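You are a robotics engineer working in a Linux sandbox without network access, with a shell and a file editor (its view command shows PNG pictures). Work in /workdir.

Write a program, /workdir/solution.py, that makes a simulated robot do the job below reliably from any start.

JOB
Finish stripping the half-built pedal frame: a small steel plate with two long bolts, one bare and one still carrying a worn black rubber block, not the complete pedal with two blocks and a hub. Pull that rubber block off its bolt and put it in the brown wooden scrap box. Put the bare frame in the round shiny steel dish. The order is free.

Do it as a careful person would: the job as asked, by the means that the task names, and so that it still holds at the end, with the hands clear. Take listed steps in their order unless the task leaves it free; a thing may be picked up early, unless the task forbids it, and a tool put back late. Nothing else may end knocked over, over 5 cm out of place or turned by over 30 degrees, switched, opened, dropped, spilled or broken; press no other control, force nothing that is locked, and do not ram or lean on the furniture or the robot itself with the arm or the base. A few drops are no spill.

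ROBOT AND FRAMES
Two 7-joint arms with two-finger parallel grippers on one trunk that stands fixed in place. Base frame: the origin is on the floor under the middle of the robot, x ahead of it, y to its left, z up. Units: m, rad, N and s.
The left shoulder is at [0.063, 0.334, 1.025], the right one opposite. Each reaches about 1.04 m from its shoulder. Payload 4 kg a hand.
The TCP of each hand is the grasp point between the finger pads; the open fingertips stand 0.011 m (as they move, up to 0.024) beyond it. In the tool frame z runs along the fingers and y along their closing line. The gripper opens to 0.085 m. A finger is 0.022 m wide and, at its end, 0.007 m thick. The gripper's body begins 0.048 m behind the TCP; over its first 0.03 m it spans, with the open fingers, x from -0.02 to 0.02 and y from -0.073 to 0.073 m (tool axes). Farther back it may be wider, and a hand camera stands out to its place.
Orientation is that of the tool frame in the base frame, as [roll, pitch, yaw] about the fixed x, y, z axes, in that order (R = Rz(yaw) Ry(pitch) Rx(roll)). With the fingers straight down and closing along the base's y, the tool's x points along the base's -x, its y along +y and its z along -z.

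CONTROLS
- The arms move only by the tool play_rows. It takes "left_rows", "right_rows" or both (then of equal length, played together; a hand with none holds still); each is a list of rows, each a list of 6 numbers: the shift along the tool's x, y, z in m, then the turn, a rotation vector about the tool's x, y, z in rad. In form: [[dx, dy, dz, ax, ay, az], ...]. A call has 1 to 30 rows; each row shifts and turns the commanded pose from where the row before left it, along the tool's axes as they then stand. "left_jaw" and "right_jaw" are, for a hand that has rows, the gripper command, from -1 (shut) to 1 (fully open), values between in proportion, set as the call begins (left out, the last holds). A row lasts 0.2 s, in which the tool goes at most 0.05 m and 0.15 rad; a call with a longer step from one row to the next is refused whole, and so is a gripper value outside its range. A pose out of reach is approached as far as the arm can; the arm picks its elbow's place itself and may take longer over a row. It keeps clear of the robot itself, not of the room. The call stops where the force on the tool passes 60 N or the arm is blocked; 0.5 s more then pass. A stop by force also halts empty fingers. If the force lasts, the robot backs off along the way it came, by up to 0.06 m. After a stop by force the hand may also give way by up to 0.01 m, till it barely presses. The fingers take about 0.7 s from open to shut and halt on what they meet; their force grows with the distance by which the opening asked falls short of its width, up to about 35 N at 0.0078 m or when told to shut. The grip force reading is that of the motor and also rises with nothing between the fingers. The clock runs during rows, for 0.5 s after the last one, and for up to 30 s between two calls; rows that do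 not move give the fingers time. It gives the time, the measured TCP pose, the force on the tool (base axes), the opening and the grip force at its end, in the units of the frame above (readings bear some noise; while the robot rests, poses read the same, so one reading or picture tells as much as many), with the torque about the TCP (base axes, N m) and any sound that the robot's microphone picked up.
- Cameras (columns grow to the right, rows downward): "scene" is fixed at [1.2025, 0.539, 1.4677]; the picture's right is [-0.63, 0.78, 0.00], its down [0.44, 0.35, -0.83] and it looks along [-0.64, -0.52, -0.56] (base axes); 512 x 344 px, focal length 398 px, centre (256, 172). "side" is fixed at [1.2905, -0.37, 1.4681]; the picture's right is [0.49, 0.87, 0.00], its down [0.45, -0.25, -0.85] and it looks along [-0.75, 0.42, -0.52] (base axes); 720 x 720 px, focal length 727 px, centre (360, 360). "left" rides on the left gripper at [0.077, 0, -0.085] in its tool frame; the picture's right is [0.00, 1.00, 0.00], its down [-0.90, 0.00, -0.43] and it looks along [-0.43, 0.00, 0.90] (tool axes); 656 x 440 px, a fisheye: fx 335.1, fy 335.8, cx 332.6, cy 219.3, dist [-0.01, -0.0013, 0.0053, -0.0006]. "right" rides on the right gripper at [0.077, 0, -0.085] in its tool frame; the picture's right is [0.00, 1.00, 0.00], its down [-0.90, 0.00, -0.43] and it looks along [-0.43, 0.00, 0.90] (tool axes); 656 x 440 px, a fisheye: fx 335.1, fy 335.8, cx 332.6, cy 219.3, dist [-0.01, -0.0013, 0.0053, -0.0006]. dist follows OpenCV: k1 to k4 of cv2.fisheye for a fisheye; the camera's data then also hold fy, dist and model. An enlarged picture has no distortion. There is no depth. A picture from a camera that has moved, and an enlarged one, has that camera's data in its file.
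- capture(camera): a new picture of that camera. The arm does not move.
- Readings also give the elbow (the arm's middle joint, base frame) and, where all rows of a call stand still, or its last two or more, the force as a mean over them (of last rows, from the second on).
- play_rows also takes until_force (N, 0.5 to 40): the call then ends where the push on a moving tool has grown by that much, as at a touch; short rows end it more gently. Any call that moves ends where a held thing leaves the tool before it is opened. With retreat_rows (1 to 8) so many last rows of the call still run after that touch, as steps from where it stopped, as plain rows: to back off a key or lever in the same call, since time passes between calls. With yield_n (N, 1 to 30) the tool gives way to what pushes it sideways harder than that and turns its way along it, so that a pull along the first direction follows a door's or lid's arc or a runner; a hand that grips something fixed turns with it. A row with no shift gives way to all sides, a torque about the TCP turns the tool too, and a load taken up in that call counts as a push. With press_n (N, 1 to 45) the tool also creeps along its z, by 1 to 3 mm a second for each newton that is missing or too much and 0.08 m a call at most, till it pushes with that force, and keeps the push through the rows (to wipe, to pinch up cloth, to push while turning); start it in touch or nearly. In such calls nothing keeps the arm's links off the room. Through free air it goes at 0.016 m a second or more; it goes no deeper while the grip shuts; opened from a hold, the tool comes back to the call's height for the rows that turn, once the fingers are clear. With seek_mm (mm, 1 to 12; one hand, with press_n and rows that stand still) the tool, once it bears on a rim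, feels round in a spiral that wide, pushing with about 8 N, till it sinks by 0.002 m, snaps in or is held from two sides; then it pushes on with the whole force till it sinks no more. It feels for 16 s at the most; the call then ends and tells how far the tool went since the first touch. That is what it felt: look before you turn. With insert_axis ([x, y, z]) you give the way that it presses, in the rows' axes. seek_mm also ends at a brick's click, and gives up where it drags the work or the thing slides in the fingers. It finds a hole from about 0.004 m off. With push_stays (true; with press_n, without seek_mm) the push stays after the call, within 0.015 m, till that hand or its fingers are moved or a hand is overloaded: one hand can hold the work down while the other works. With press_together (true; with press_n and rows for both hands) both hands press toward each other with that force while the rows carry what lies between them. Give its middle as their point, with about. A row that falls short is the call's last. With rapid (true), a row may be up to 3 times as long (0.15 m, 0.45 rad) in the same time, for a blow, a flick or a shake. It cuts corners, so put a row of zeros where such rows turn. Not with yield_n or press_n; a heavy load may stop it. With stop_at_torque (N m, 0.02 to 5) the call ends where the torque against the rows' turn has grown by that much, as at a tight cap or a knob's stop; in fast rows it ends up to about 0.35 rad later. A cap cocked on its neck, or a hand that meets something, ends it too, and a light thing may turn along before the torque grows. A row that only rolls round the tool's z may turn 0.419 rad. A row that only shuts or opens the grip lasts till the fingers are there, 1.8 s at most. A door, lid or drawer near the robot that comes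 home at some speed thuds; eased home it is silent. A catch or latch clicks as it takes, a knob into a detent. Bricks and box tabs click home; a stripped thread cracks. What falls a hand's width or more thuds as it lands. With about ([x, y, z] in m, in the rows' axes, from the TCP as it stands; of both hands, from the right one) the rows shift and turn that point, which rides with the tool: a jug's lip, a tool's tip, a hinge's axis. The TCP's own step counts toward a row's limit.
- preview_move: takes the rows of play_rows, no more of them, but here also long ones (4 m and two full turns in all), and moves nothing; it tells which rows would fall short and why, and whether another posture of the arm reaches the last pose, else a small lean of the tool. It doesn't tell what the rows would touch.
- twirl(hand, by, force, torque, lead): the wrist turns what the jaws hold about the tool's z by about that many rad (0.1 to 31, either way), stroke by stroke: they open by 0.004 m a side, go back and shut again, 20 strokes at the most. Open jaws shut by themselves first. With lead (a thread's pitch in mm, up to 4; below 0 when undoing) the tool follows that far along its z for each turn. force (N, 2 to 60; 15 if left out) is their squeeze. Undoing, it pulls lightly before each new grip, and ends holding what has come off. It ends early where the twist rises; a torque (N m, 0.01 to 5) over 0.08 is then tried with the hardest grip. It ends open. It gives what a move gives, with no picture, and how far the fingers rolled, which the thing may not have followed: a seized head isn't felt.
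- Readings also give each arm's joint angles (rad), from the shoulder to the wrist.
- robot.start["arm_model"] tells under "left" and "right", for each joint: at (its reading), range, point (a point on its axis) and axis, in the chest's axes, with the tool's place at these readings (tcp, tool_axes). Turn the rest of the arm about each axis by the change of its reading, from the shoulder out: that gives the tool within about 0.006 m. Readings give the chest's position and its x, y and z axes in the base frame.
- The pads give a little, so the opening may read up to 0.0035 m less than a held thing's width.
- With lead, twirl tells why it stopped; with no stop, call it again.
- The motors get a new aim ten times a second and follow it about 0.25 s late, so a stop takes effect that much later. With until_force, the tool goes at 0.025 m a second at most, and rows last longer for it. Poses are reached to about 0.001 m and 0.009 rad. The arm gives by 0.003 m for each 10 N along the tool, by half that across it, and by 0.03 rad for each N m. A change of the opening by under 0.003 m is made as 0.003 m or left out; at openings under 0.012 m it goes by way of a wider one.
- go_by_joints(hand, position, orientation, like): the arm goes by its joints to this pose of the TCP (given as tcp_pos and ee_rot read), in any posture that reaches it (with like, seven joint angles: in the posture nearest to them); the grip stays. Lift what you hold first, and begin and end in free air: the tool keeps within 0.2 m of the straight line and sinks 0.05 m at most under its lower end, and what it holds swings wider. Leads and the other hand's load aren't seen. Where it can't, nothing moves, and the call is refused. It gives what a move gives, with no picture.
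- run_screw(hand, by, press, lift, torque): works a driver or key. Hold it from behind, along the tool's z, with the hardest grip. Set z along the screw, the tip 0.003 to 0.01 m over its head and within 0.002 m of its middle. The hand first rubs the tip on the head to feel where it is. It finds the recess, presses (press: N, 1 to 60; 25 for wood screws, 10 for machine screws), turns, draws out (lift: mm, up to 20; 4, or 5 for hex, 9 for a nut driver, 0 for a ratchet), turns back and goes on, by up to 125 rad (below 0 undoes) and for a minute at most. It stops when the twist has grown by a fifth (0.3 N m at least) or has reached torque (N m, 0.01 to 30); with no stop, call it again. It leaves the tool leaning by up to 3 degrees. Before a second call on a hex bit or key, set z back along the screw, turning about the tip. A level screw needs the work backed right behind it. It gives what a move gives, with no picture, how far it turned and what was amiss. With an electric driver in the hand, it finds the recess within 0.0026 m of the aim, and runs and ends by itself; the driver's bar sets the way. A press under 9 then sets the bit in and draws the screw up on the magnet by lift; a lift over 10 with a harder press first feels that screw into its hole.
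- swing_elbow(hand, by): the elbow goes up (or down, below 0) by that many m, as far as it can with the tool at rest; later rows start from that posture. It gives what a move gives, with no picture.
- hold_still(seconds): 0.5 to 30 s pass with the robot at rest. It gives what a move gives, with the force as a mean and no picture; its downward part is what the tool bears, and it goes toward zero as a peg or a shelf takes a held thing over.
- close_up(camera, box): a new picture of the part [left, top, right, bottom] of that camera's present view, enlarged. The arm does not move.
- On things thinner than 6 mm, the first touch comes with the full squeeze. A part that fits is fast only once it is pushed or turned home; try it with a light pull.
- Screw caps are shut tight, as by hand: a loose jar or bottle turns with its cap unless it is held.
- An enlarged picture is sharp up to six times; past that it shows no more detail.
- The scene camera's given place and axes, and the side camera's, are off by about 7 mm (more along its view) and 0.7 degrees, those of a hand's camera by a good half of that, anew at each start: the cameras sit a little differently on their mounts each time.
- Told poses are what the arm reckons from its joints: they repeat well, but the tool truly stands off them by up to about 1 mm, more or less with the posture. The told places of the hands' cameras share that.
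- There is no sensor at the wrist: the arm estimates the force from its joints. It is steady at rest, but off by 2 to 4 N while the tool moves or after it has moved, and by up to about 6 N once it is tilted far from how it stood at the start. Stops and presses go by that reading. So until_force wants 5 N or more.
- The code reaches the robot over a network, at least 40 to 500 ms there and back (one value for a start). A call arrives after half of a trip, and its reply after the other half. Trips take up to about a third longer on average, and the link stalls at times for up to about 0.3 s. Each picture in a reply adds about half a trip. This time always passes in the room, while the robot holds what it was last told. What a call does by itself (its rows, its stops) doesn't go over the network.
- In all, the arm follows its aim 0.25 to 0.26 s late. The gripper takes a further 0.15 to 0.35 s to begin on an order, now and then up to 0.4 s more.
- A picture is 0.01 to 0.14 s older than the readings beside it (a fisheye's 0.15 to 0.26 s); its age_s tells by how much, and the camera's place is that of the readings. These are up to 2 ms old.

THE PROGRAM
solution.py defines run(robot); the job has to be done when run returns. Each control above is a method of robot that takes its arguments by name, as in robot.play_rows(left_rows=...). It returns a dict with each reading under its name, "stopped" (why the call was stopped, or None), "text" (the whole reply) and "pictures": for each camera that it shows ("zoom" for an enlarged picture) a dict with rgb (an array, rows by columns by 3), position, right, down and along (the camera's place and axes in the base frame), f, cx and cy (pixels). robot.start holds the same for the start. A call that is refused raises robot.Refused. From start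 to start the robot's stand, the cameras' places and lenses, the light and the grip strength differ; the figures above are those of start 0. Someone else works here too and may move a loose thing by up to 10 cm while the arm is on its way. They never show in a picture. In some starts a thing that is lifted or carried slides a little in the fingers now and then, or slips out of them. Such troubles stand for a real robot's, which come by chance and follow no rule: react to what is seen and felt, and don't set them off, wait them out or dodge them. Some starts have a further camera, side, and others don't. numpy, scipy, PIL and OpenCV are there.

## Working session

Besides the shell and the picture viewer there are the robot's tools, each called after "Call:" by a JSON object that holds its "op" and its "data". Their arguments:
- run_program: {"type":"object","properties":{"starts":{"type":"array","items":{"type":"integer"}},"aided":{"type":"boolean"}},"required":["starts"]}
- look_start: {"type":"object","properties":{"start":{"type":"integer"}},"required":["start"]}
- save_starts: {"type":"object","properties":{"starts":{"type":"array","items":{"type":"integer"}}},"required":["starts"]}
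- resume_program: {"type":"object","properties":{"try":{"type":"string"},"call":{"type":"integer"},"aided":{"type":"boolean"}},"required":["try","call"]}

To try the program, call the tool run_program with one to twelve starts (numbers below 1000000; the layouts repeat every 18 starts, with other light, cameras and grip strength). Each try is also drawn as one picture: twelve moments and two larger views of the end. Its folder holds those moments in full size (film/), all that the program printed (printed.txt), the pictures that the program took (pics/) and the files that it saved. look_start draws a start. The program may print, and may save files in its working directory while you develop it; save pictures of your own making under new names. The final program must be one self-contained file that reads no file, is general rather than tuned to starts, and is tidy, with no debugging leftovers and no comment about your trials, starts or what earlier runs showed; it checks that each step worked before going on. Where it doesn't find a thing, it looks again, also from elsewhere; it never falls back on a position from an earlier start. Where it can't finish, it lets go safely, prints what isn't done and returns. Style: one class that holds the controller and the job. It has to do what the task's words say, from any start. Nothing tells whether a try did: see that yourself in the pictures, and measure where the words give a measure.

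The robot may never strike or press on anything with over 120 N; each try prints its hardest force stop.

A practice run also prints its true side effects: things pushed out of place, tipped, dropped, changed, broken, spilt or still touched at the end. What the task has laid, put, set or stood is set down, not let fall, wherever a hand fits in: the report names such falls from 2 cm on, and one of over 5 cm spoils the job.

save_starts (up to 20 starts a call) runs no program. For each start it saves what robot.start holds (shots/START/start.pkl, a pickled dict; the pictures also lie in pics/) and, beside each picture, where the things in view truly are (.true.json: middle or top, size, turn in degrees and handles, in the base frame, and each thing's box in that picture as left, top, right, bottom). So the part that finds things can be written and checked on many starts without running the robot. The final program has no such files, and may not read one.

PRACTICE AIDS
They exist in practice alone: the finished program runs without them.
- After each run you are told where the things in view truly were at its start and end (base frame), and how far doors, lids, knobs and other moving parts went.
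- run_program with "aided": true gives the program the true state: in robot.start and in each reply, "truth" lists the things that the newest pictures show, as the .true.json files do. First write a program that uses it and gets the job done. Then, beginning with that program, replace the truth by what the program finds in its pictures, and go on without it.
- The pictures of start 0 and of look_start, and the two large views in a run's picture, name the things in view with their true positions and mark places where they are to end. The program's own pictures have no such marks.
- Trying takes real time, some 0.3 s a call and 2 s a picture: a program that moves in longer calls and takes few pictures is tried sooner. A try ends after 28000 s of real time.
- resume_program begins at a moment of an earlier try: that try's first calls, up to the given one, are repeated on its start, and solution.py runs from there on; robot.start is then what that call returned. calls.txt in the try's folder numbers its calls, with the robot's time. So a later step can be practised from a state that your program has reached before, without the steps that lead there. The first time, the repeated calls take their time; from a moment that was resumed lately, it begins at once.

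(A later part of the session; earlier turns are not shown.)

View /workdir/pics/scenes0.png

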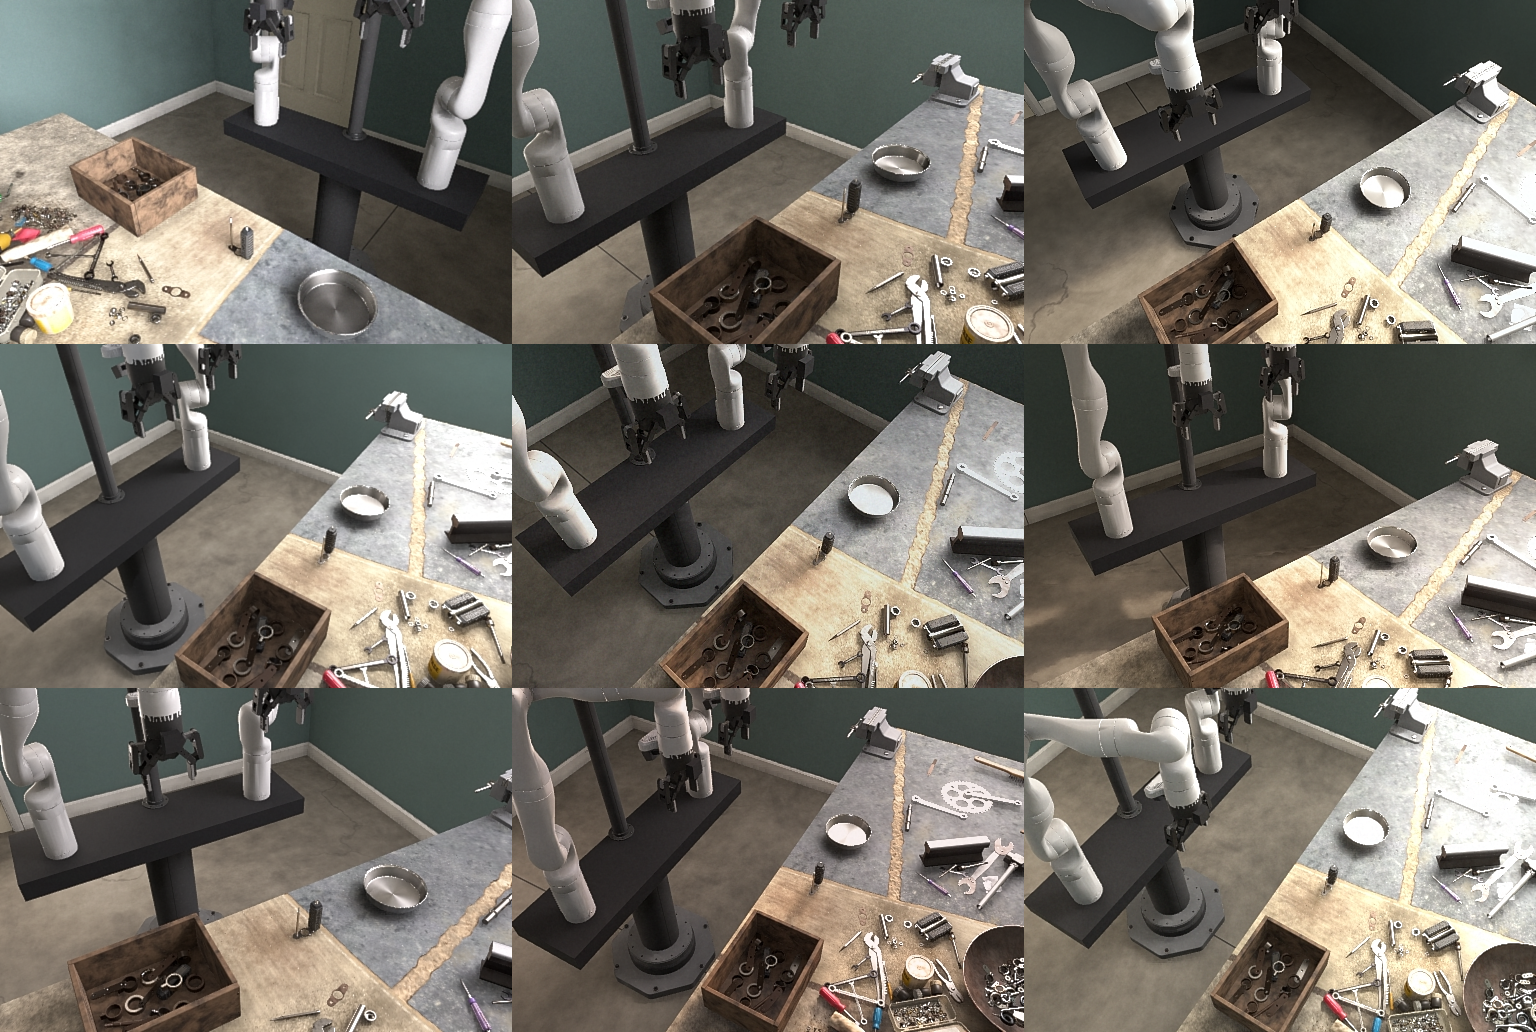

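View /workdir/pics/scenes1.png

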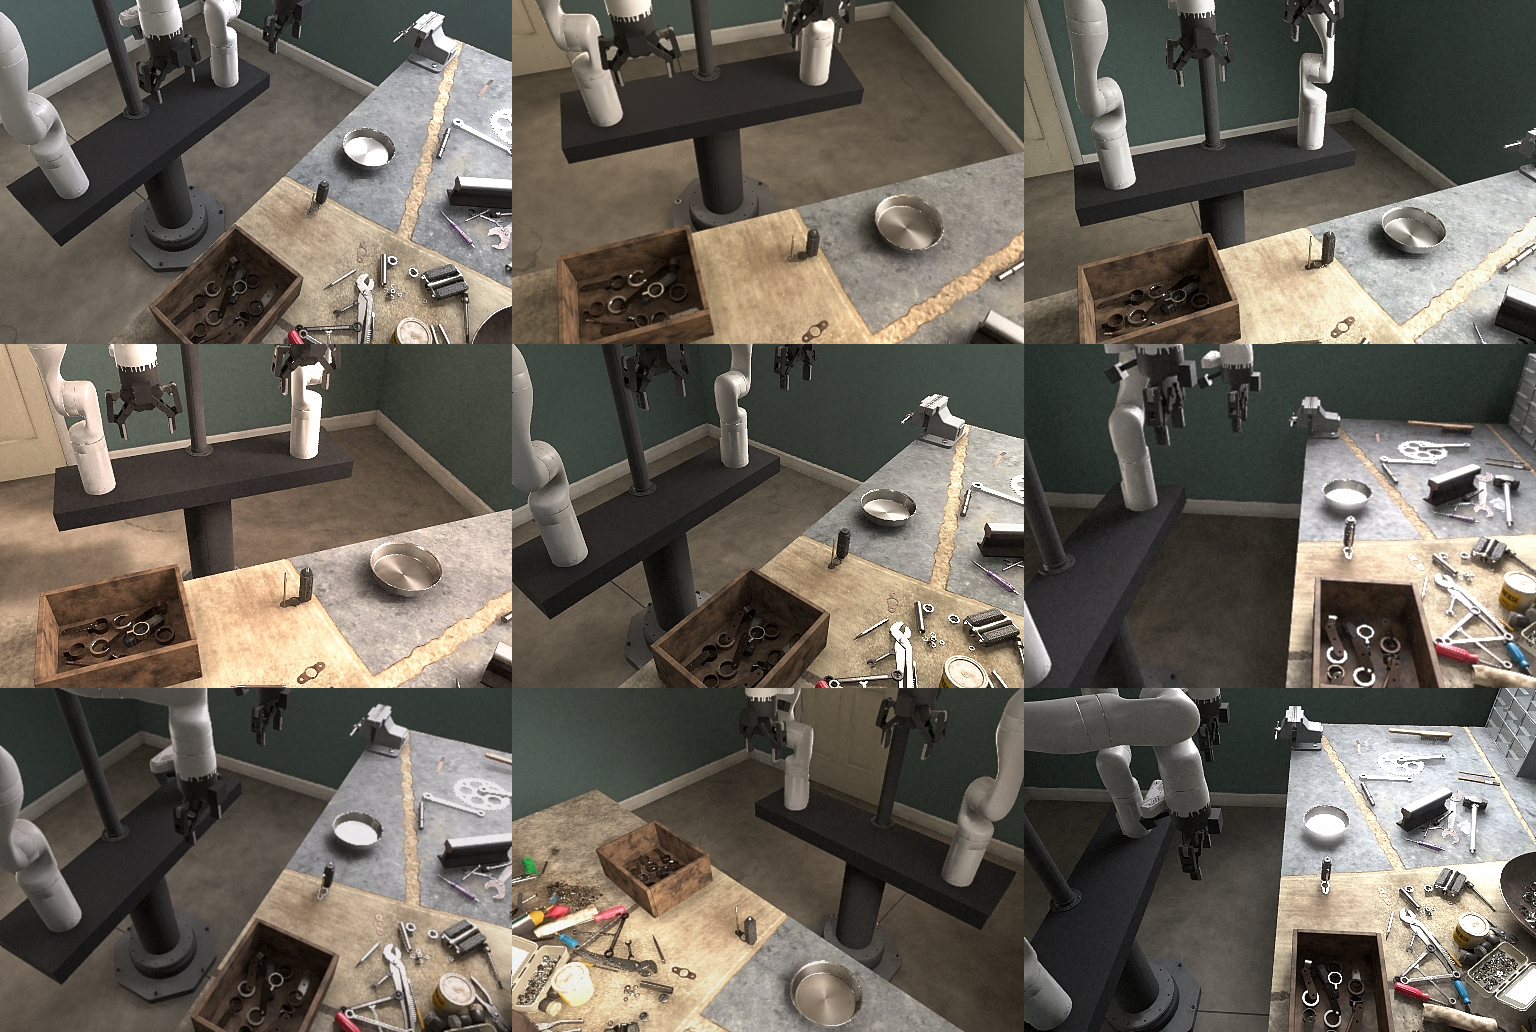

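Call:
{"op": "save_starts", "data": {"starts": [18,19,20,21,22,23,100,101,102,103,1000,1001,5002,5003,77777,123456,500000,500001,900001,900002]}}

```text
shots/18: start.pkl, pics/000_scene.true.json, pics/000_right.true.json, pics/000_left.true.json, pics/000_side.true.json
shots/19: start.pkl, pics/000_scene.true.json, pics/000_right.true.json, pics/000_left.true.json, pics/000_side.true.json
shots/20: start.pkl, pics/000_scene.true.json, pics/000_right.true.json, pics/000_left.true.json, pics/000_side.true.json
shots/21: start.pkl, pics/000_scene.true.json, pics/000_right.true.json, pics/000_left.true.json, pics/000_side.true.json
shots/22: start.pkl, pics/000_scene.true.json, pics/000_right.true.json, pics/000_left.true.json, pics/000_side.true.json
shots/23: start.pkl, pics/000_scene.true.json, pics/000_right.true.json, pics/000_left.true.json, pics/000_side.true.json
shots/100: start.pkl, pics/000_scene.true.json, pics/000_right.true.json, pics/000_left.true.json, pics/000_side.true.json
shots/101: start.pkl, pics/000_scene.true.json, pics/000_right.true.json, pics/000_left.true.json, pics/000_side.true.json
shots/102: start.pkl, pics/000_scene.true.json, pics/000_right.true.json, pics/000_left.true.json, pics/000_side.true.json
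shots/103: start.pkl, pics/000_scene.true.json, pics/000_right.true.json, pics/000_left.true.json, pics/000_side.true.json
shots/1000: start.pkl, pics/000_scene.true.json, pics/000_right.true.json, pics/000_left.true.json, pics/000_side.true.json
shots/1001: start.pkl, pics/000_scene.true.json, pics/000_right.true.json, pics/000_left.true.json, pics/000_side.true.json
shots/5002: start.pkl, pics/000_scene.true.json, pics/000_right.true.json, pics/000_left.true.json, pics/000_side.true.json
shots/5003: start.pkl, pics/000_scene.true.json, pics/000_right.true.json, pics/000_left.true.json, pics/000_side.true.json
shots/77777: start.pkl, pics/000_scene.true.json, pics/000_right.true.json, pics/000_left.true.json, pics/000_side.true.json
shots/123456: start.pkl, pics/000_scene.true.json, pics/000_right.true.json, pics/000_left.true.json, pics/000_side.true.json
shots/500000: start.pkl, pics/000_scene.true.json, pics/000_right.true.json, pics/000_left.true.json, pics/000_side.true.json
shots/500001: start.pkl, pics/000_scene.true.json, pics/000_right.true.json, pics/000_left.true.json, pics/000_side.true.json
shots/900001: start.pkl, pics/000_scene.true.json, pics/000_right.true.json, pics/000_left.true.json, pics/000_side.true.json
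shots/900002: start.pkl, pics/000_scene.true.json, pics/000_right.true.json, pics/000_left.true.json, pics/000_side.true.json
```

```bash
cd /workdir; cat > solution.py <<'E'
import numpy as np
from scipy.spatial.transform import Rotation as Rot
def run(robot):
    r=robot.start
    print(r.get('truth'))
    th={t['name']:t for t in r['truth']} if isinstance(r['truth'],list) else None
    c=np.array(th['pedal frame']['centre'])
    p=r['pictures']['side']
    d=c+[0,0,.04]-p['position']
    u=p['cx']+p['f']*d@p['right']/(d@p['along']); v=p['cy']+p['f']*d@p['down']/(d@p['along'])
    z=robot.close_up(camera='side',box=[int(u-50),int(v-50),int(u+50),int(v+50)])
    print(z.keys(), {k:(v if k!='rgb' else v.shape) for k,v in z['pictures']['zoom'].items()})
    print(z['text'])
    # left hand looks from above
    z=robot.go_by_joints(hand='left',position=[c[0]-0.02,c[1]+0.05,1.0],orientation=[np.pi,0,np.pi])
    print(z['text'])
    z=robot.capture(camera='left')
    print(z['text'])
    z=robot.close_up(camera='left',box=[150,60,450,360])
    print(z.keys(), {k:(v if k!='rgb' else v.shape) for k,v in z['pictures']['zoom'].items()})
    z=robot.play_rows(left_rows=[[0.03,0,0,0,0,0]]*2)
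    print(z['text'], z['pictures'].keys())
    z=robot.preview_move(left_rows=[[0.03,0,0,0,0,0]]*2)
    print(z)
E
```

```text
(no output)
```

Call:
{"op": "run_program", "data": {"starts": [0], "aided": true}}

```text
start 0: the program ran to its end; ended at 7 s after 6 calls; force stops 0; side effects: none; picture: runs/003_start0/film.png
truly, at the start (base frame, m): rubber block middle [0.715, 0.123, 0.845], turned -90.0 degrees; wooden box top [0.73, -0.25, 0.81], turned -90.0 degrees; pedal frame middle [0.715, 0.1, 0.803], turned -90.0 degrees; parts dish top [0.72, 0.35, 0.814], turned -90.0 degrees; old clamp middle [0.666, -0.176, 0.822], turned -100.0 degrees
truly, at the end (base frame, m): block bolt middle [0.715, 0.123, 0.847], turned -90.0 degrees; rubber block middle [0.715, 0.123, 0.845], turned -90.0 degrees; wooden box top [0.73, -0.25, 0.81], turned -90.0 degrees; pedal frame middle [0.715, 0.1, 0.803], turned -90.0 degrees; parts dish top [0.72, 0.35, 0.814], turned -90.0 degrees; steel parts dish middle [0.72, 0.35, 0.821], turned -90.0 degrees; pedal end plate middle [0.88, 0.07, 0.801], turned -70.0 degrees; centre punch middle [0.88, -0.031, 0.804], turned -108.0 degrees; old clamp middle [0.666, -0.176, 0.822], turned -100.0 degrees; bearing cup middle [0.951, 0.093, 0.806], turned -90.0 degrees; pedal barrel middle [0.946, 0.06, 0.808], turned 30.0 degrees; old race middle [0.73, -0.172, 0.816], turned -94.0 degrees; old link plate middle [0.78, -0.175, 0.811], turned -86.0 degrees; old link plate middle [0.671, -0.217, 0.827], turned -70.0 degrees; worn rubber block middle [0.713, -0.209, 0.822], turned 26.0 degrees; old clamp middle [0.728, -0.217, 0.842], turned -86.0 degrees
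18, 1.4398]
left joints allow a turn about the tool's z of: [0.524, -6.109]
chest position: [-0.0, 0.0001, 1.0248]
chest axes: [[1.0, 0.0001, 0.0], [-0.0001, 1.0, 0.0], [0.0, 0.0, 1.0]] dict_keys([])
{'stopped': None, 'text': 'every row is in reach', 'every row is in reach': '', 'truth': [{'name': 'block bolt', 'centre': [0.715, 0.123, 0.847], 'size': [0.008, 0.008, 0.094], 'yaw': -90.0, 'tilt': 0, 'foot_top_z': [0.8, 0.894]}, {'name': 'rubber block', 'centre': [0.715, 0.123, 0.845], 'size': [0.022, 0.025, 0.082], 'yaw': -90.0, 'tilt': 0, 'foot_top_z': [0.804, 0.886]}, {'name': 'wooden box', 'top': [0.73, -0.25, 0.81], 'size': [0.22, 0.16], 'yaw': -90.0}, {'name': 'pedal frame', 'centre': [0.715, 0.1, 0.803], 'size': [0.064, 0.024, 0.002], 'yaw': -90.0, 'tilt': 0, 'foot_top_z': [0.802, 0.804]}, {'name': 'parts dish', 'top': [0.72, 0.35, 0.814], 'size': [0.094, 0.094], 'yaw': -90.0}, {'name': 'steel parts dish', 'centre': [0.72, 0.35, 0.821], 'size': [0.15, 0.146, 0.042], 'yaw': -90.0, 'tilt': 0, 'foot_top_z': [0.8, 0.842]}, {'name': 'pedal end plate', 'centre': [0.88, 0.07, 0.801], 'size': [0.064, 0.024, 0.002], 'yaw': -70.0, 'tilt': 0, 'foot_top_z': [0.8, 0.802]}, {'name': 'centre punch', 'centre': [0.88, -0.031, 0.804], 'size': [0.098, 0.008, 0.007], 'yaw': -108.0, 'tilt': 0, 'foot_top_z': [0.8, 0.807]}, {'name': 'old clamp', 'centre': [0.666, -0.176, 0.822], 'size': [0.041, 0.03, 0.014], 'yaw': -100.0, 'tilt': 90, 'foot_top_z': [0.8, 0.843]}, {'name': 'bearing cup', 'centre': [0.951, 0.093, 0.806], 'size': [0.022, 0.022, 0.011], 'yaw': -90.0, 'tilt': 0, 'foot_top_z': [0.8, 0.811]}, {'name': 'pedal barrel', 'centre': [0.946, 0.06, 0.808], 'size': [0.016, 0.016, 0.062], 'yaw': 30.0, 'tilt': 90, 'foot_top_z': [0.798, 0.817]}, {'name': 'old race', 'centre': [0.73, -0.172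, 0.816], 'size': [0.039, 0.039, 0.012], 'yaw': -94.0, 'tilt': 0, 'foot_top_z': [0.81, 0.822]}, {'name': 'old link plate', 'centre': [0.78, -0.175, 0.811], 'size': [0.075, 0.018, 0.002], 'yaw': -86.0, 'tilt': 0, 'foot_top_z': [0.81, 0.812]}, {'name': 'old link plate', 'centre': [0.671, -0.217, 0.827], 'size': [0.075, 0.018, 0.002], 'yaw': -70.0, 'tilt': 13, 'foot_top_z': [0.819, 0.836]}, {'name': 'worn rubber block', 'centre': [0.713, -0.209, 0.822], 'size': [0.022, 0.025, 0.082], 'yaw': 26.0, 'tilt': 90, 'foot_top_z': [0.81, 0.835]}, {'name': 'old clamp', 'centre': [0.728, -0.217, 0.842], 'size': [0.041, 0.03, 0.014], 'yaw': -86.0, 'tilt': 0, 'foot_top_z': [0.835, 0.849]}], 'pictures': {}}
```

```bash
cd /workdir; cat > show.py <<'E'
import pickle,json,glob,numpy as np,cv2,sys,os
for i in sorted(map(int,os.listdir('shots'))):
    s=pickle.load(open(f'shots/{i}/start.pkl','rb'))
    th={}
    for f in glob.glob(f'shots/{i}/pics/*.true.json'):
        for t in json.load(open(f))['things']: th[t['name']]=t
    P=s['pictures']
    print(i,i%18, len(P), th['pedal frame']['centre'],th['pedal frame']['yaw'],th['parts dish']['top'], P['scene']['position'],P['scene']['f'],P.get('side',{}).get('position'),P['left']['f'],P['left']['rgb'].shape)
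E
python3 show.py
```

```text
0 0 4 [0.715, 0.1, 0.803] -90.0 [0.72, 0.35, 0.814] [1.2025 0.539  1.4677] 398.5 [ 1.2905 -0.37    1.4681] 335.1 (440, 656, 3)
1 1 4 [0.665, 0.05, 0.803] -90.0 [0.67, 0.3, 0.814] [ 1.0497 -0.6778  1.4532] 444.2 [ 0.9177 -1.446   1.8143] 335.1 (440, 656, 3)
2 2 4 [0.715, 0.05, 0.803] -90.0 [0.72, 0.3, 0.814] [ 1.0395 -0.3346  1.7677] 376.1 [0.8811 0.4304 1.7674] 335.1 (440, 656, 3)
3 3 4 [0.715, 0.1, 0.803] -90.0 [0.72, 0.35, 0.814] [ 0.9834 -0.6126  1.5702] 392.6 [0.1654 0.6497 1.5706] 335.1 (440, 656, 3)
4 4 4 [0.665, 0.05, 0.803] -90.0 [0.67, 0.3, 0.814] [ 0.8887 -0.4494  1.7652] 396.3 [0.9723 0.3027 1.7652] 335.1 (440, 656, 3)
5 5 4 [0.715, 0.05, 0.803] -90.0 [0.72, 0.3, 0.814] [ 1.4244 -0.621   1.7774] 472.6 [ 1.3082 -1.172   2.0145] 335.1 (440, 656, 3)
6 6 4 [0.715, 0.1, 0.803] -90.0 [0.72, 0.35, 0.814] [ 1.2445 -0.3176  1.5883] 451.6 [ 1.4416 -0.9869  2.0555] 335.1 (440, 656, 3)
7 7 4 [0.665, 0.05, 0.803] -90.0 [0.67, 0.3, 0.814] [ 0.9595 -0.8315  1.9163] 472.6 [ 1.1716 -0.2334  1.6685] 335.1 (440, 656, 3)
8 8 4 [0.715, 0.05, 0.803] -90.0 [0.72, 0.3, 0.814] [ 0.9595 -0.6712  2.0603] 472.6 [ 1.1163 -0.1671  1.7654] 335.1 (440, 656, 3)
9 9 4 [0.665, 0.05, 0.803] -90.0 [0.67, 0.3, 0.814] [ 0.934  -0.4992  1.7122] 401.6 [1.3695 0.2037 1.9634] 335.1 (440, 656, 3)
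10 10 4 [0.715, 0.05, 0.803] -90.0 [0.72, 0.3, 0.814] [ 1.201  -0.1858  1.7031] 472.6 [ 1.0192 -0.7265  1.4548] 335.1 (440, 656, 3)
11 11 4 [0.665, 0.05, 0.803] -90.0 [0.67, 0.3, 0.814] [ 1.2777 -0.3044  1.5101] 427.9 [ 0.9933 -1.0119  1.6958] 335.1 (440, 656, 3)
12 12 4 [0.715, 0.05, 0.803] -90.0 [0.72, 0.3, 0.814] [ 1.3257 -0.2133  1.566 ] 472.6 [ 1.3465 -1.2653  1.8635] 335.1 (440, 656, 3)
13 13 4 [0.665, 0.05, 0.803] -90.0 [0.67, 0.3, 0.814] [ 1.0228 -0.6438  1.5186] 423.8 [ 1.3708 -0.1381  1.9832] 335.1 (440, 656, 3)
14 14 4 [0.715, 0.05, 0.803] -90.0 [0.72, 0.3, 0.814] [ 0.6106 -0.8423  1.4711] 425.0 [ 1.3425 -0.3154  1.4712] 335.1 (440, 656, 3)
15 15 4 [0.665, 0.05, 0.803] -90.0 [0.67, 0.3, 0.814] [ 0.8402 -0.6375  1.6428] 396.4 [1.1605 0.2136 1.674 ] 335.1 (440, 656, 3)
16 16 4 [0.715, 0.05, 0.803] -90.0 [0.72, 0.3, 0.814] [1.1199 0.5122 1.5434] 384.1 [ 0.8594 -0.7491  1.5436] 335.1 (440, 656, 3)
17 17 4 [0.715, 0.05, 0.803] -90.0 [0.72, 0.3, 0.814] [ 0.6316 -0.6941  1.6553] 389.7 [1.1123 0.2058 1.7461] 335.1 (440, 656, 3)
18 0 4 [0.715, 0.1, 0.803] -90.0 [0.72, 0.35, 0.814] [ 0.9025 -0.4383  1.7623] 309.9 [1.201  0.4702 2.0421] 335.1 (440, 656, 3)
19 1 4 [0.665, 0.05, 0.803] -90.0 [0.67, 0.3, 0.814] [ 1.0608 -0.4523  1.659 ] 390.2 [1.1355 0.2776 1.659 ] 335.1 (440, 656, 3)
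20 2 4 [0.715, 0.05, 0.803] -90.0 [0.72, 0.3, 0.814] [ 0.9536 -0.7111  2.0367] 472.6 [ 1.3186 -0.2453  1.5412] 335.1 (440, 656, 3)
21 3 4 [0.715, 0.1, 0.803] -90.0 [0.72, 0.35, 0.814] [ 1.1068 -0.3862  1.674 ] 434.0 [1.2527 0.364  1.5737] 335.1 (440, 656, 3)
22 4 4 [0.665, 0.05, 0.803] -90.0 [0.67, 0.3, 0.814] [ 1.1573 -0.5474  1.4852] 444.2 [1.1671 0.2733 1.6339] 335.1 (440, 656, 3)
23 5 4 [0.715, 0.05, 0.803] -90.0 [0.72, 0.3, 0.814] [ 1.2095 -0.5139  1.5005] 398.4 [1.363  0.0799 1.5006] 335.1 (440, 656, 3)
100 10 4 [0.715, 0.05, 0.803] -90.0 [0.72, 0.3, 0.814] [ 1.0313 -0.5288  1.6614] 360.4 [1.2034 0.2084 1.6613] 335.1 (440, 656, 3)
101 11 4 [0.665, 0.05, 0.803] -90.0 [0.67, 0.3, 0.814] [ 1.0587 -0.6247  1.5058] 393.2 [1.3671 0.6716 1.6915] 335.1 (440, 656, 3)
102 12 4 [0.715, 0.05, 0.803] -90.0 [0.72, 0.3, 0.814] [ 0.8938 -0.5654  1.7067] 390.6 [1.2139 0.0233 1.7068] 335.1 (440, 656, 3)
103 13 4 [0.665, 0.05, 0.803] -90.0 [0.67, 0.3, 0.814] [ 1.2906 -0.2265  1.5316] 465.1 [ 1.0821 -0.9425  1.7272] 335.1 (440, 656, 3)
1000 10 4 [0.715, 0.05, 0.803] -90.0 [0.72, 0.3, 0.814] [ 1.2981 -1.1686  2.0254] 472.6 [ 1.3061 -0.195   1.5756] 335.1 (440, 656, 3)
1001 11 4 [0.665, 0.05, 0.803] -90.0 [0.67, 0.3, 0.814] [ 0.8244 -0.539   1.7355] 388.3 [1.2529 0.3435 2.0088] 335.1 (440, 656, 3)
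5002 16 4 [0.715, 0.05, 0.803] -90.0 [0.72, 0.3, 0.814] [ 1.4651 -0.5921  1.7507] 472.6 [0.1988 0.4954 1.6935] 335.1 (440, 656, 3)
5003 17 4 [0.715, 0.05, 0.803] -90.0 [0.72, 0.3, 0.814] [ 1.0854 -0.3837  1.7143] 376.4 [1.3504 0.1122 1.5149] 335.1 (440, 656, 3)
77777 17 4 [0.715, 0.05, 0.803] -90.0 [0.72, 0.3, 0.814] [ 0.971  -0.4233  1.7656] 372.1 [1.2093 0.2295 1.6511] 335.1 (440, 656, 3)
123456 12 4 [0.715, 0.05, 0.803] -90.0 [0.72, 0.3, 0.814] [ 1.2347 -0.5045  1.4753] 406.0 [1.0939 0.2962 1.7195] 335.1 (440, 656, 3)
500000 14 4 [0.715, 0.05, 0.803] -90.0 [0.72, 0.3, 0.814] [ 1.3046 -0.5557  1.9371] 472.6 [1.2562 0.3603 1.5326] 335.1 (440, 656, 3)
500001 15 4 [0.665, 0.05, 0.803] -90.0 [0.67, 0.3, 0.814] [1.155  0.2    1.6737] 423.5 [ 0.8327 -0.7613  1.5034] 335.1 (440, 656, 3)
900001 1 4 [0.665, 0.05, 0.803] -90.0 [0.67, 0.3, 0.814] [ 0.8922 -0.4558  1.7601] 396.5 [0.978 0.307 1.76 ] 335.1 (440, 656, 3)
900002 2 4 [0.715, 0.05, 0.803] -90.0 [0.72, 0.3, 0.814] [ 1.1953 -0.1035  1.7092] 439.9 [ 1.2748 -0.9207  2.2637] 335.1 (440, 656, 3)
```

```bash
cd /workdir; ls -R runs/003_start0; cut -c1-400 runs/003_start0/printed.txt; cat runs/003_start0/calls.txt
```

```text
runs/003_start0:
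calls.txt
film
film.png
pics
printed.txt
solution.py

runs/003_start0/film:
00_0s.png
01_0s.png
02_0s.png
03_6s.png
04_6s.png
05_6s.png
06_6s.png
07_6s.png
08_6s.png
09_7s.png
10_7s.png
11_7s.png

runs/003_start0/pics:
000_left.json
000_left.png
000_right.json
000_right.png
000_scene.json
000_scene.png
000_side.json
000_side.png
001_zoom.json
001_zoom.png
003_left.json
003_left.png
004_zoom.json
004_zoom.png
[{'name': 'rubber block', 'centre': [0.715, 0.123, 0.845], 'size': [0.022, 0.025, 0.082], 'yaw': -90.0, 'tilt': 0, 'foot_top_z': [0.804, 0.886]}, {'name': 'wooden box', 'top': [0.73, -0.25, 0.81], 'size': [0.22, 0.16], 'yaw': -90.0}, {'name': 'pedal frame', 'centre': [0.715, 0.1, 0.803], 'size': [0.064, 0.024, 0.002], 'yaw': -90.0, 'tilt': 0, 'foot_top_z': [0.802, 0.804]}, {'name': 'parts dish', '
dict_keys(['stopped', 'text', '7.20 times; it has an f, cx and cy of its own', 'truth', 'pictures']) {'position': array([ 1.2905, -0.37  ,  1.4681]), 'right': array([0.4872, 0.8733, 0.    ]), 'down': array([ 0.4537, -0.2531, -0.8545]), 'along': array([-0.7462,  0.4163, -0.5195]), 'f': 5233.5, 'cx': -352.8, 'cy': -482.4, 'age_s': 0.073, 'rgb': (720, 720, 3)}
7.20 times; it has an f, cx and cy of its own
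time_s: 4.0
left_tcp_pos: [0.6951, 0.1505, 1.0]
left_ee_rot: [-3.141, -0.001, 3.138]
left_contact_force: [0.2, 0.4, -0.2]
left_wrist_torque: [-0.09, 0.07, 0.1]
left_gripper_width: 0.0852
left_grip_force: 0.0
left_joint angles: [0.164, 1.035, -0.648, 0.403, 0.557, 1.775, 2.737]
left_elbow: [0.4159, 0.2781, 1.2428]
right_tcp_pos: [0.3637, -0.0955, 1.1442]
right_ee_rot: [-3.141, 0.0, -3.141]
right_contact_force: [0.3, -0.3, 0.0]
right_wrist_torque: [0.09, -0.03, 0.04]
right_gripper_width: 0.0852
right_grip_force: 0.1
right_joint angles: [0.651, 0.168, -0.003, 1.36, 0.002, 1.616, 2.487]
right_elbow: [0.1191, -0.2918, 1.4398]
chest position: [-0.0, 0.0001, 1.0248]
chest axes: [[1.0, 0.0, 0.0], [0.0, 1.0, 0.0], [0.0, 0.0, 1.0]]
taken
dict_keys(['stopped', 'text', '1.80 times; it has an f, cx and cy of its own', 'truth', 'pictures']) {'position': array([0.6185, 0.151 , 1.0846]), 'right': array([ 0.0041,  1.    , -0.0014]), 'down': array([ 0.9036, -0.0031,  0.4284]), 'along': array([ 0.4284, -0.0031, -0.9036]), 'f': 603.7, 'cx': 409.4, 'cy': 351.8, 'age_s': 0.225, 'rgb': (656, 656, 3)}
time_s: 6.4
left_tcp_pos: [0.635, 0.1501, 1.0005]
left_ee_rot: [-3.142, 0.002, 3.138]
left_contact_force: [0.8, -0.7, -0.7]
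left_wrist_torque: [0.01, 0.16, -0.02]
left_gripper_width: 0.0852
left_grip_force: 0.1
left_joint angles: [0.049, 0.841, -0.695, 0.866, 0.497, 1.566, 2.587]
left_elbow: [0.371, 0.3221, 1.308]
right_tcp_pos: [0.3636, -0.0955, 1.1441]
right_ee_rot: [-3.141, 0.0, -3.141]
right_contact_force: [-0.2, 0.5, 0.8]
right_wrist_torque: [-0.02, -0.05, -0.01]
right_gripper_width: 0.0852
right_grip_force: 0.0
right_joint angles: [0.651, 0.168, -0.003, 1.36, 0.0, 1.616, 2.487]
right_elbow: [0.1191, -0.2918, 1.4398]
left joints allow a turn about the tool's z of: [0.524, -6.109]
chest position: [-0.0, 0.0001, 1.0248]
chest axes: [[1.0, 0.0001, 0.0], [-0.0001, 1.0, 0.0], [0.0, 0.0, 1.0]] dict_keys([])
{'stopped': None, 'text': 'every row is in reach', 'every row is in reach': '', 'truth': [{'name': 'block bolt', 'centre': [0.715, 0.123, 0.847], 'size': [0.008, 0.008, 0.094], 'yaw': -90.0, 'tilt': 0, 'foot_top_z': [0.8, 0.894]}, {'name': 'rubber block', 'centre': [0.715, 0.123, 0.845], 'size': [0.022, 0.025, 0.082], 'yaw': -90.0, 'tilt': 0, 'foot_top_z': [0.804, 0.886]}, {'name': 'wooden box', '
1 0.2 s close_up
2 4.0 s go_by_joints
3 4.4 s capture
4 4.8 s close_up
5 6.4 s play_rows
6 6.8 s preview_move
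```

View /workdir/runs/003_start0/pics/001_zoom.png

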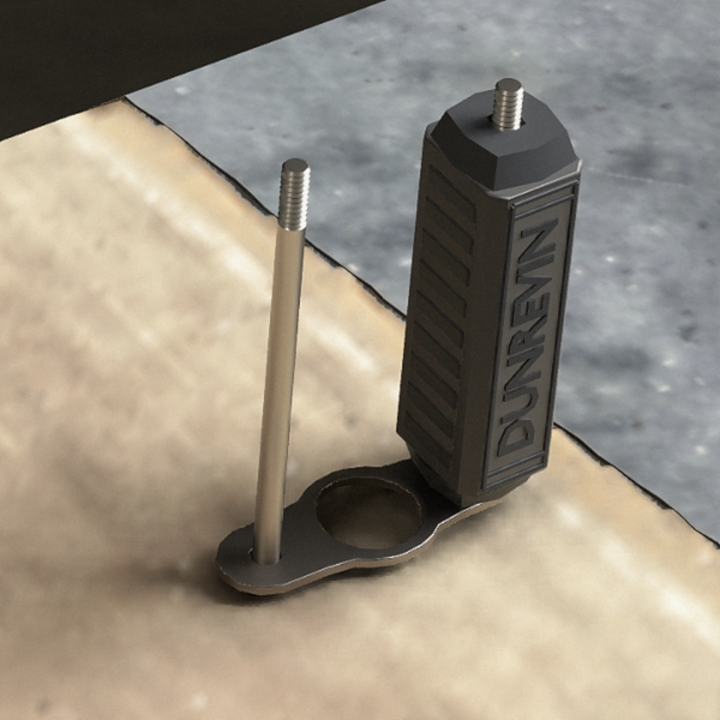

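View /workdir/runs/003_start0/pics/003_left.png

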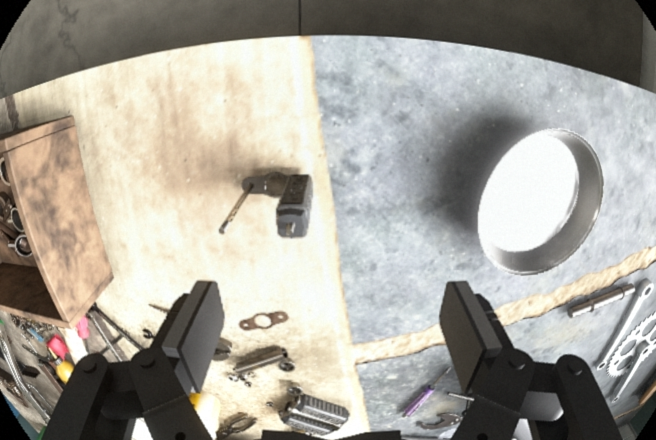

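View /workdir/runs/003_start0/pics/004_zoom.png

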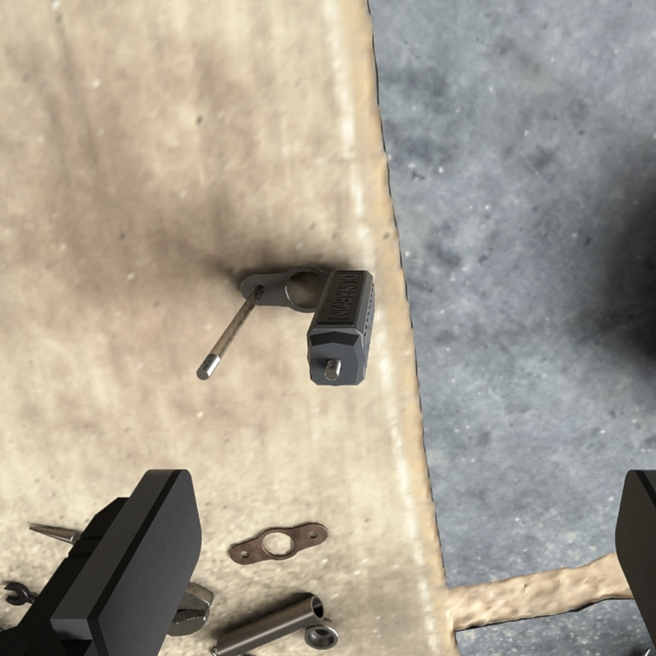

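View /workdir/runs/003_start0/film.png

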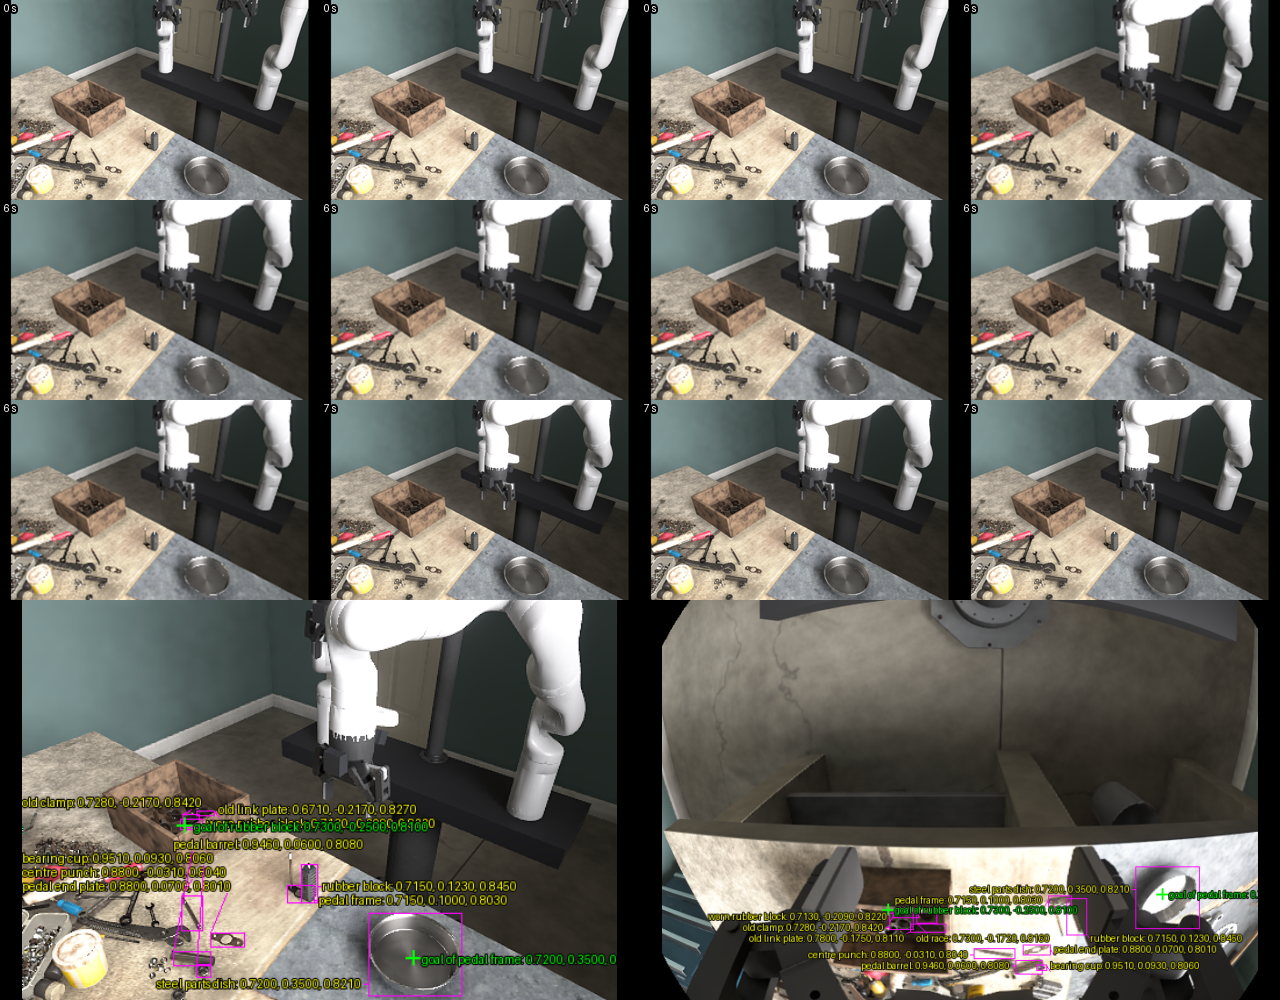

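```bash
cd /workdir; mkdir -p dev; cat > dev/base.py <<'E'
import numpy as np, cv2
from scipy.spatial.transform import Rotation as Rot
np.set_printoptions(precision=4,suppress=True,linewidth=200)
D=np.radians
def aim(az,pitch):
    z=np.array([np.cos(pitch)*np.cos(az),np.cos(pitch)*np.sin(az),-np.sin(pitch)])
    y=np.array([np.sin(az),-np.cos(az),0.])
    return np.column_stack([np.cross(y,z),y,z])
class B:
    def __init__(s,robot):
        s.robot=robot; s.r=dict(robot.start); s.truth={}; s.upd(robot.start)
    def upd(s,r):
        s.r.update(r)
        for t in r.get('truth',[]): s.truth[t['name']]=t
        return r
    def pose(s,h):
        return np.array(s.r[h+'_tcp_pos']),Rot.from_euler('xyz',s.r[h+'_ee_rot']).as_matrix()
    def rows(s,h,p1,R1,v=0.035,w=0.12):
        p0,R0=s.pose(h); p1=np.array(p1,float); R1=R0 if R1 is None else R1
        rv=Rot.from_matrix(R0.T@R1).as_rotvec()
        n=max(1,int(np.ceil(max(np.linalg.norm(p1-p0)/v,np.linalg.norm(rv)/w))))
        return [list(map(float,np.r_[(R0@Rot.from_rotvec(rv*i/n).as_matrix()).T@(p1-p0)/n,rv/n])) for i in range(n)]
    def move(s,h,p1,R1=None,v=0.035,w=0.12,tag='',**kw):
        rows=s.rows(h,p1,R1,v,w)
        for i in range(0,len(rows),30):
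            r=s.upd(s.robot.play_rows(**{h+'_rows':rows[i:i+30]},**kw))
            if r['stopped']: break
        s.log(tag or 'move',h); return r
    def jaw(s,h,w):
        r=s.upd(s.robot.play_rows(**{h+'_rows':[[0]*6]*1,h+'_jaw':float(np.clip(w/0.085*2-1,-1,1))})); s.log('jaw',h); return r
    def log(s,tag,h=None):
        for k in ([h] if h else ['left','right']):
            print(f"{s.r['time_s']:.1f} {tag} {k} p",s.r[k+'_tcp_pos'],'F',s.r[k+'_contact_force'],'T',s.r[k+'_wrist_torque'],'w',s.r[k+'_gripper_width'],s.r[k+'_grip_force'],'q',s.r[k+'_joint angles'],'el',s.r[k+'_elbow'],s.r['stopped'] or '')
    def zoom(s,cam,c,half):
        p=s.robot.start['pictures'][cam]; d=np.array(c)-p['position']; z=d@p['along']
        u=p['cx']+p['f']*d@p['right']/z; v=p['cy']+p['f']*d@p['down']/z; k=half*p['f']/z
        H,W=p['rgb'].shape[:2]
        r=s.robot.close_up(camera=cam,box=[int(max(0,u-k)),int(max(0,v-k)),int(min(W,u+k)),int(min(H,v+k))])
        for t in r.get('truth',[]): s.truth[t['name']]=t
        s.tr()
    def tr(s):
        for n in ('pedal frame','rubber block'):
            t=s.truth[n]; print('     ',n,t['centre'],t['yaw'],t['tilt'])
E
cat > dev/e1.py <<'E'
def run(robot):
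    b=B(robot)
    c=np.array(b.truth['pedal frame']['centre']); blk=np.array(b.truth['rubber block']['centre'])
    bolt=2*c-blk; bolt[2]=0.862
    for h,p in (('right',[0.45,-0.4,1.1]),('left',[0.55,0.1,1.05])):
        r=b.upd(robot.go_by_joints(hand=h,position=p,orientation=list(Rot.from_matrix(aim(0,D(60))).as_euler('xyz')),like=list(b.r[h+'_joint angles'][:6])+[-0.5])); b.log('gbj',h)
    R=aim(D(30),D(30))
    b.move('left',bolt-R[:,2]*0.08+[0,0,0.03],R,left_jaw=-0.1)
    b.move('left',bolt-R[:,2]*0.06,R)
    robot.capture(camera='left')
    b.move('left',bolt-R[:,2]*0.006,R,v=0.015)
    b.jaw('left',0)
    b.zoom('side',c+[0,0,0.06],0.13)
    R2=aim(D(-90),D(30))
    b.move('left',bolt+[0,0,0.005]-R[:,2]*0.006,R)
    b.move('left',bolt+[0,0,0.005]-R2[:,2]*0.006,R2)
    b.move('left',bolt-R2[:,2]*0.006,R2,v=0.003)
    b.zoom('side',c+[0,0,0.06],0.13)
    blk=np.array(b.truth['rubber block']['centre']); blk[2]=0.855
    u=blk-bolt; az=np.arctan2(u[1],u[0])+np.pi/2
    print('az',np.degrees(az))
    R=aim(az,D(25))
    b.move('right',blk-R[:,2]*0.08+[0,0,0.05],R,right_jaw=0.0)
    b.move('right',blk-R[:,2]*0.06,R)
    robot.capture(camera='right')
    b.move('right',blk-R[:,2]*0.004,R,v=0.015)
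    b.jaw('right',0); b.log('both')
    b.zoom('side',c+[0,0,0.06],0.13)
    for i in range(16):
        p,_=b.pose('right')
        r=b.upd(robot.play_rows(right_rows=[list(R.T@[0,0,0.0035 if i<6 else 0.008])+[0,0,0]])); b.log('pull')
        if i%4==3: b.zoom('side',c+[0,0,0.08],0.13)
    robot.capture(camera='right');robot.capture(camera='left')
E
cat dev/base.py dev/e1.py > solution.py
```

```text
(no output)
```

Call:
{"op": "run_program", "data": {"starts": [0], "aided": true}}

```text
start 0: the program ran to its end; ended at 64 s after 40 calls; force stops 0; side effects: pedal frame is still touched; pedal block is still touched; picture: runs/004_start0/film.png
truly, at the start (base frame, m): rubber block middle [0.715, 0.123, 0.845], turned -90.0 degrees; wooden box top [0.73, -0.25, 0.81], turned -90.0 degrees; pedal frame middle [0.715, 0.1, 0.803], turned -90.0 degrees; parts dish top [0.72, 0.35, 0.814], turned -90.0 degrees; old clamp middle [0.666, -0.176, 0.822], turned -100.0 degrees
truly, at the end (base frame, m): block bolt middle [0.749, 0.045, 0.849], turned 133.0 degrees; rubber block middle [0.749, 0.046, 0.947], turned 136.0 degrees; wooden box top [0.73, -0.25, 0.81], turned -90.0 degrees; pedal frame middle [0.733, 0.06, 0.804], turned 133.0 degrees; parts dish top [0.72, 0.35, 0.814], turned -90.0 degrees; pedal end plate middle [0.88, 0.07, 0.801], turned -70.0 degrees; centre punch middle [0.88, -0.031, 0.804], turned -108.0 degrees; pedal barrel middle [0.946, 0.06, 0.808], turned 30.0 degrees; bearing cup middle [0.951, 0.093, 0.806], turned -90.0 degrees; old race middle [0.73, -0.172, 0.816], turned -94.0 degrees; old clamp middle [0.666, -0.176, 0.822], turned -100.0 degrees; open spanner middle [0.93, -0.078, 0.804],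 turned -113.0 degrees; steel parts dish middle [0.72, 0.35, 0.821], turned -90.0 degrees; keyed washer middle [0.976, 0.02, 0.801], turned -90.0 degrees; keyed washer middle [0.985, 0.04, 0.801], turned -90.0 degrees; water pump pliers handle middle [0.961, -0.056, 0.803], turned to 0.0 degrees (shut -30.0, open 1.0)
truly, parts that move: water pump pliers handle turns from -30 (shut) to 1 (open) degrees: 0 at the start, 0 to 0 on the way, 0 at the end
.7466, 0.0416, 0.9022] F [4.0, -1.0, -10.9] T [0.19, -0.5, -0.51] w 0.022 35.1 q [0.555, 0.929, 0.375, 1.597, -2.29, 0.778, 2.381] el [0.351, -0.1572, 1.275] 
57.0 pull left p [0.7176, 0.0815, 0.8649] F [-1.9, -0.9, -0.1] T [-0.32, 0.07, 0.22] w 0.0044 31.5 q [-0.319, 1.332, -0.857, 0.929, 2.878, -1.054, -1.403] el [0.445, 0.465, 1.129] 
57.0 pull right p [0.7454, 0.0432, 0.9191] F [-0.6, -1.3, -1.0] T [0.38, -0.2, -0.06] w 0.022 35.1 q [0.545, 0.897, 0.367, 1.59, -2.236, 0.766, 2.33] el [0.3451, -0.1639, 1.286] 
58.0 pull left p [0.7176, 0.0816, 0.8653] F [-0.9, -1.5, 1.7] T [-0.27, 0.09, 0.17] w 0.0044 31.2 q [-0.319, 1.33, -0.855, 0.929, 2.878, -1.054, -1.405] el [0.444, 0.465, 1.13] 
58.0 pull right p [0.7451, 0.0433, 0.9266] F [-1.0, -0.8, -0.7] T [0.34, -0.07, -0.07] w 0.022 35.2 q [0.545, 0.885, 0.367, 1.59, -2.224, 0.761, 2.318] el [0.3429, -0.1658, 1.2899] 
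      pedal frame [0.733, 0.06, 0.804] 132.0 3
      rubber block [0.748, 0.046, 0.915] 136.0 0
59.6 pull left p [0.7176, 0.0816, 0.8653] F [-0.7, -1.7, 1.6] T [-0.27, 0.1, 0.15] w 0.0044 31.2 q [-0.319, 1.33, -0.855, 0.929, 2.878, -1.054, -1.405] el [0.444, 0.465, 1.13] 
59.6 pull right p [0.7451, 0.0433, 0.9354] F [-1.4, -1.0, -0.1] T [0.16, -0.06, -0.37] w 0.022 35.2 q [0.545, 0.867, 0.367, 1.588, -2.204, 0.75, 2.299] el [0.339, -0.168, 1.2949] 
60.6 pull left p [0.7176, 0.0816, 0.8653] F [-0.6, -1.7, 1.5] T [-0.27, 0.1, 0.16] w 0.0044 31.1 q [-0.319, 1.33, -0.855, 0.929, 2.878, -1.054, -1.405] el [0.444, 0.465, 1.13] 
60.6 pull right p [0.7451, 0.0433, 0.9428] F [-2.3, -0.6, -0.8] T [0.19, -0.18, -0.48] w 0.022 34.7 q [0.545, 0.853, 0.365, 1.585, -2.185, 0.742, 2.281] el [0.3361, -0.1699, 1.2999] 
61.6 pull left p [0.7176, 0.0817, 0.8653] F [-0.6, -1.5, 1.7] T [-0.28, 0.1, 0.16] w 0.0044 30.6 q [-0.319, 1.33, -0.855, 0.929, 2.878, -1.054, -1.405] el [0.444, 0.465, 1.13] 
61.6 pull right p [0.745, 0.0432, 0.9517] F [-1.3, -1.0, 0.1] T [0.36, -0.06, -0.35] w 0.022 34.5 q [0.543, 0.838, 0.365, 1.583, -2.164, 0.73, 2.258] el [0.332, -0.1716, 1.305] 
62.6 pull left p [0.7177, 0.0817, 0.8653] F [-0.7, -1.5, 1.8] T [-0.27, 0.1, 0.18] w 0.0044 31.2 q [-0.319, 1.33, -0.855, 0.929, 2.878, -1.054, -1.405] el [0.444, 0.465, 1.13] 
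62.6 pull right p [0.7459, 0.0433, 0.9592] F [-2.0, -0.8, -0.2] T [0.27, -0.08, -0.38] w 0.022 34.6 q [0.541, 0.826, 0.363, 1.574, -2.142, 0.719, 2.236] el [0.329, -0.175, 1.308] 
      pedal frame [0.733, 0.06, 0.804] 133.0 2
      rubber block [0.749, 0.046, 0.947] 136.0 0
```

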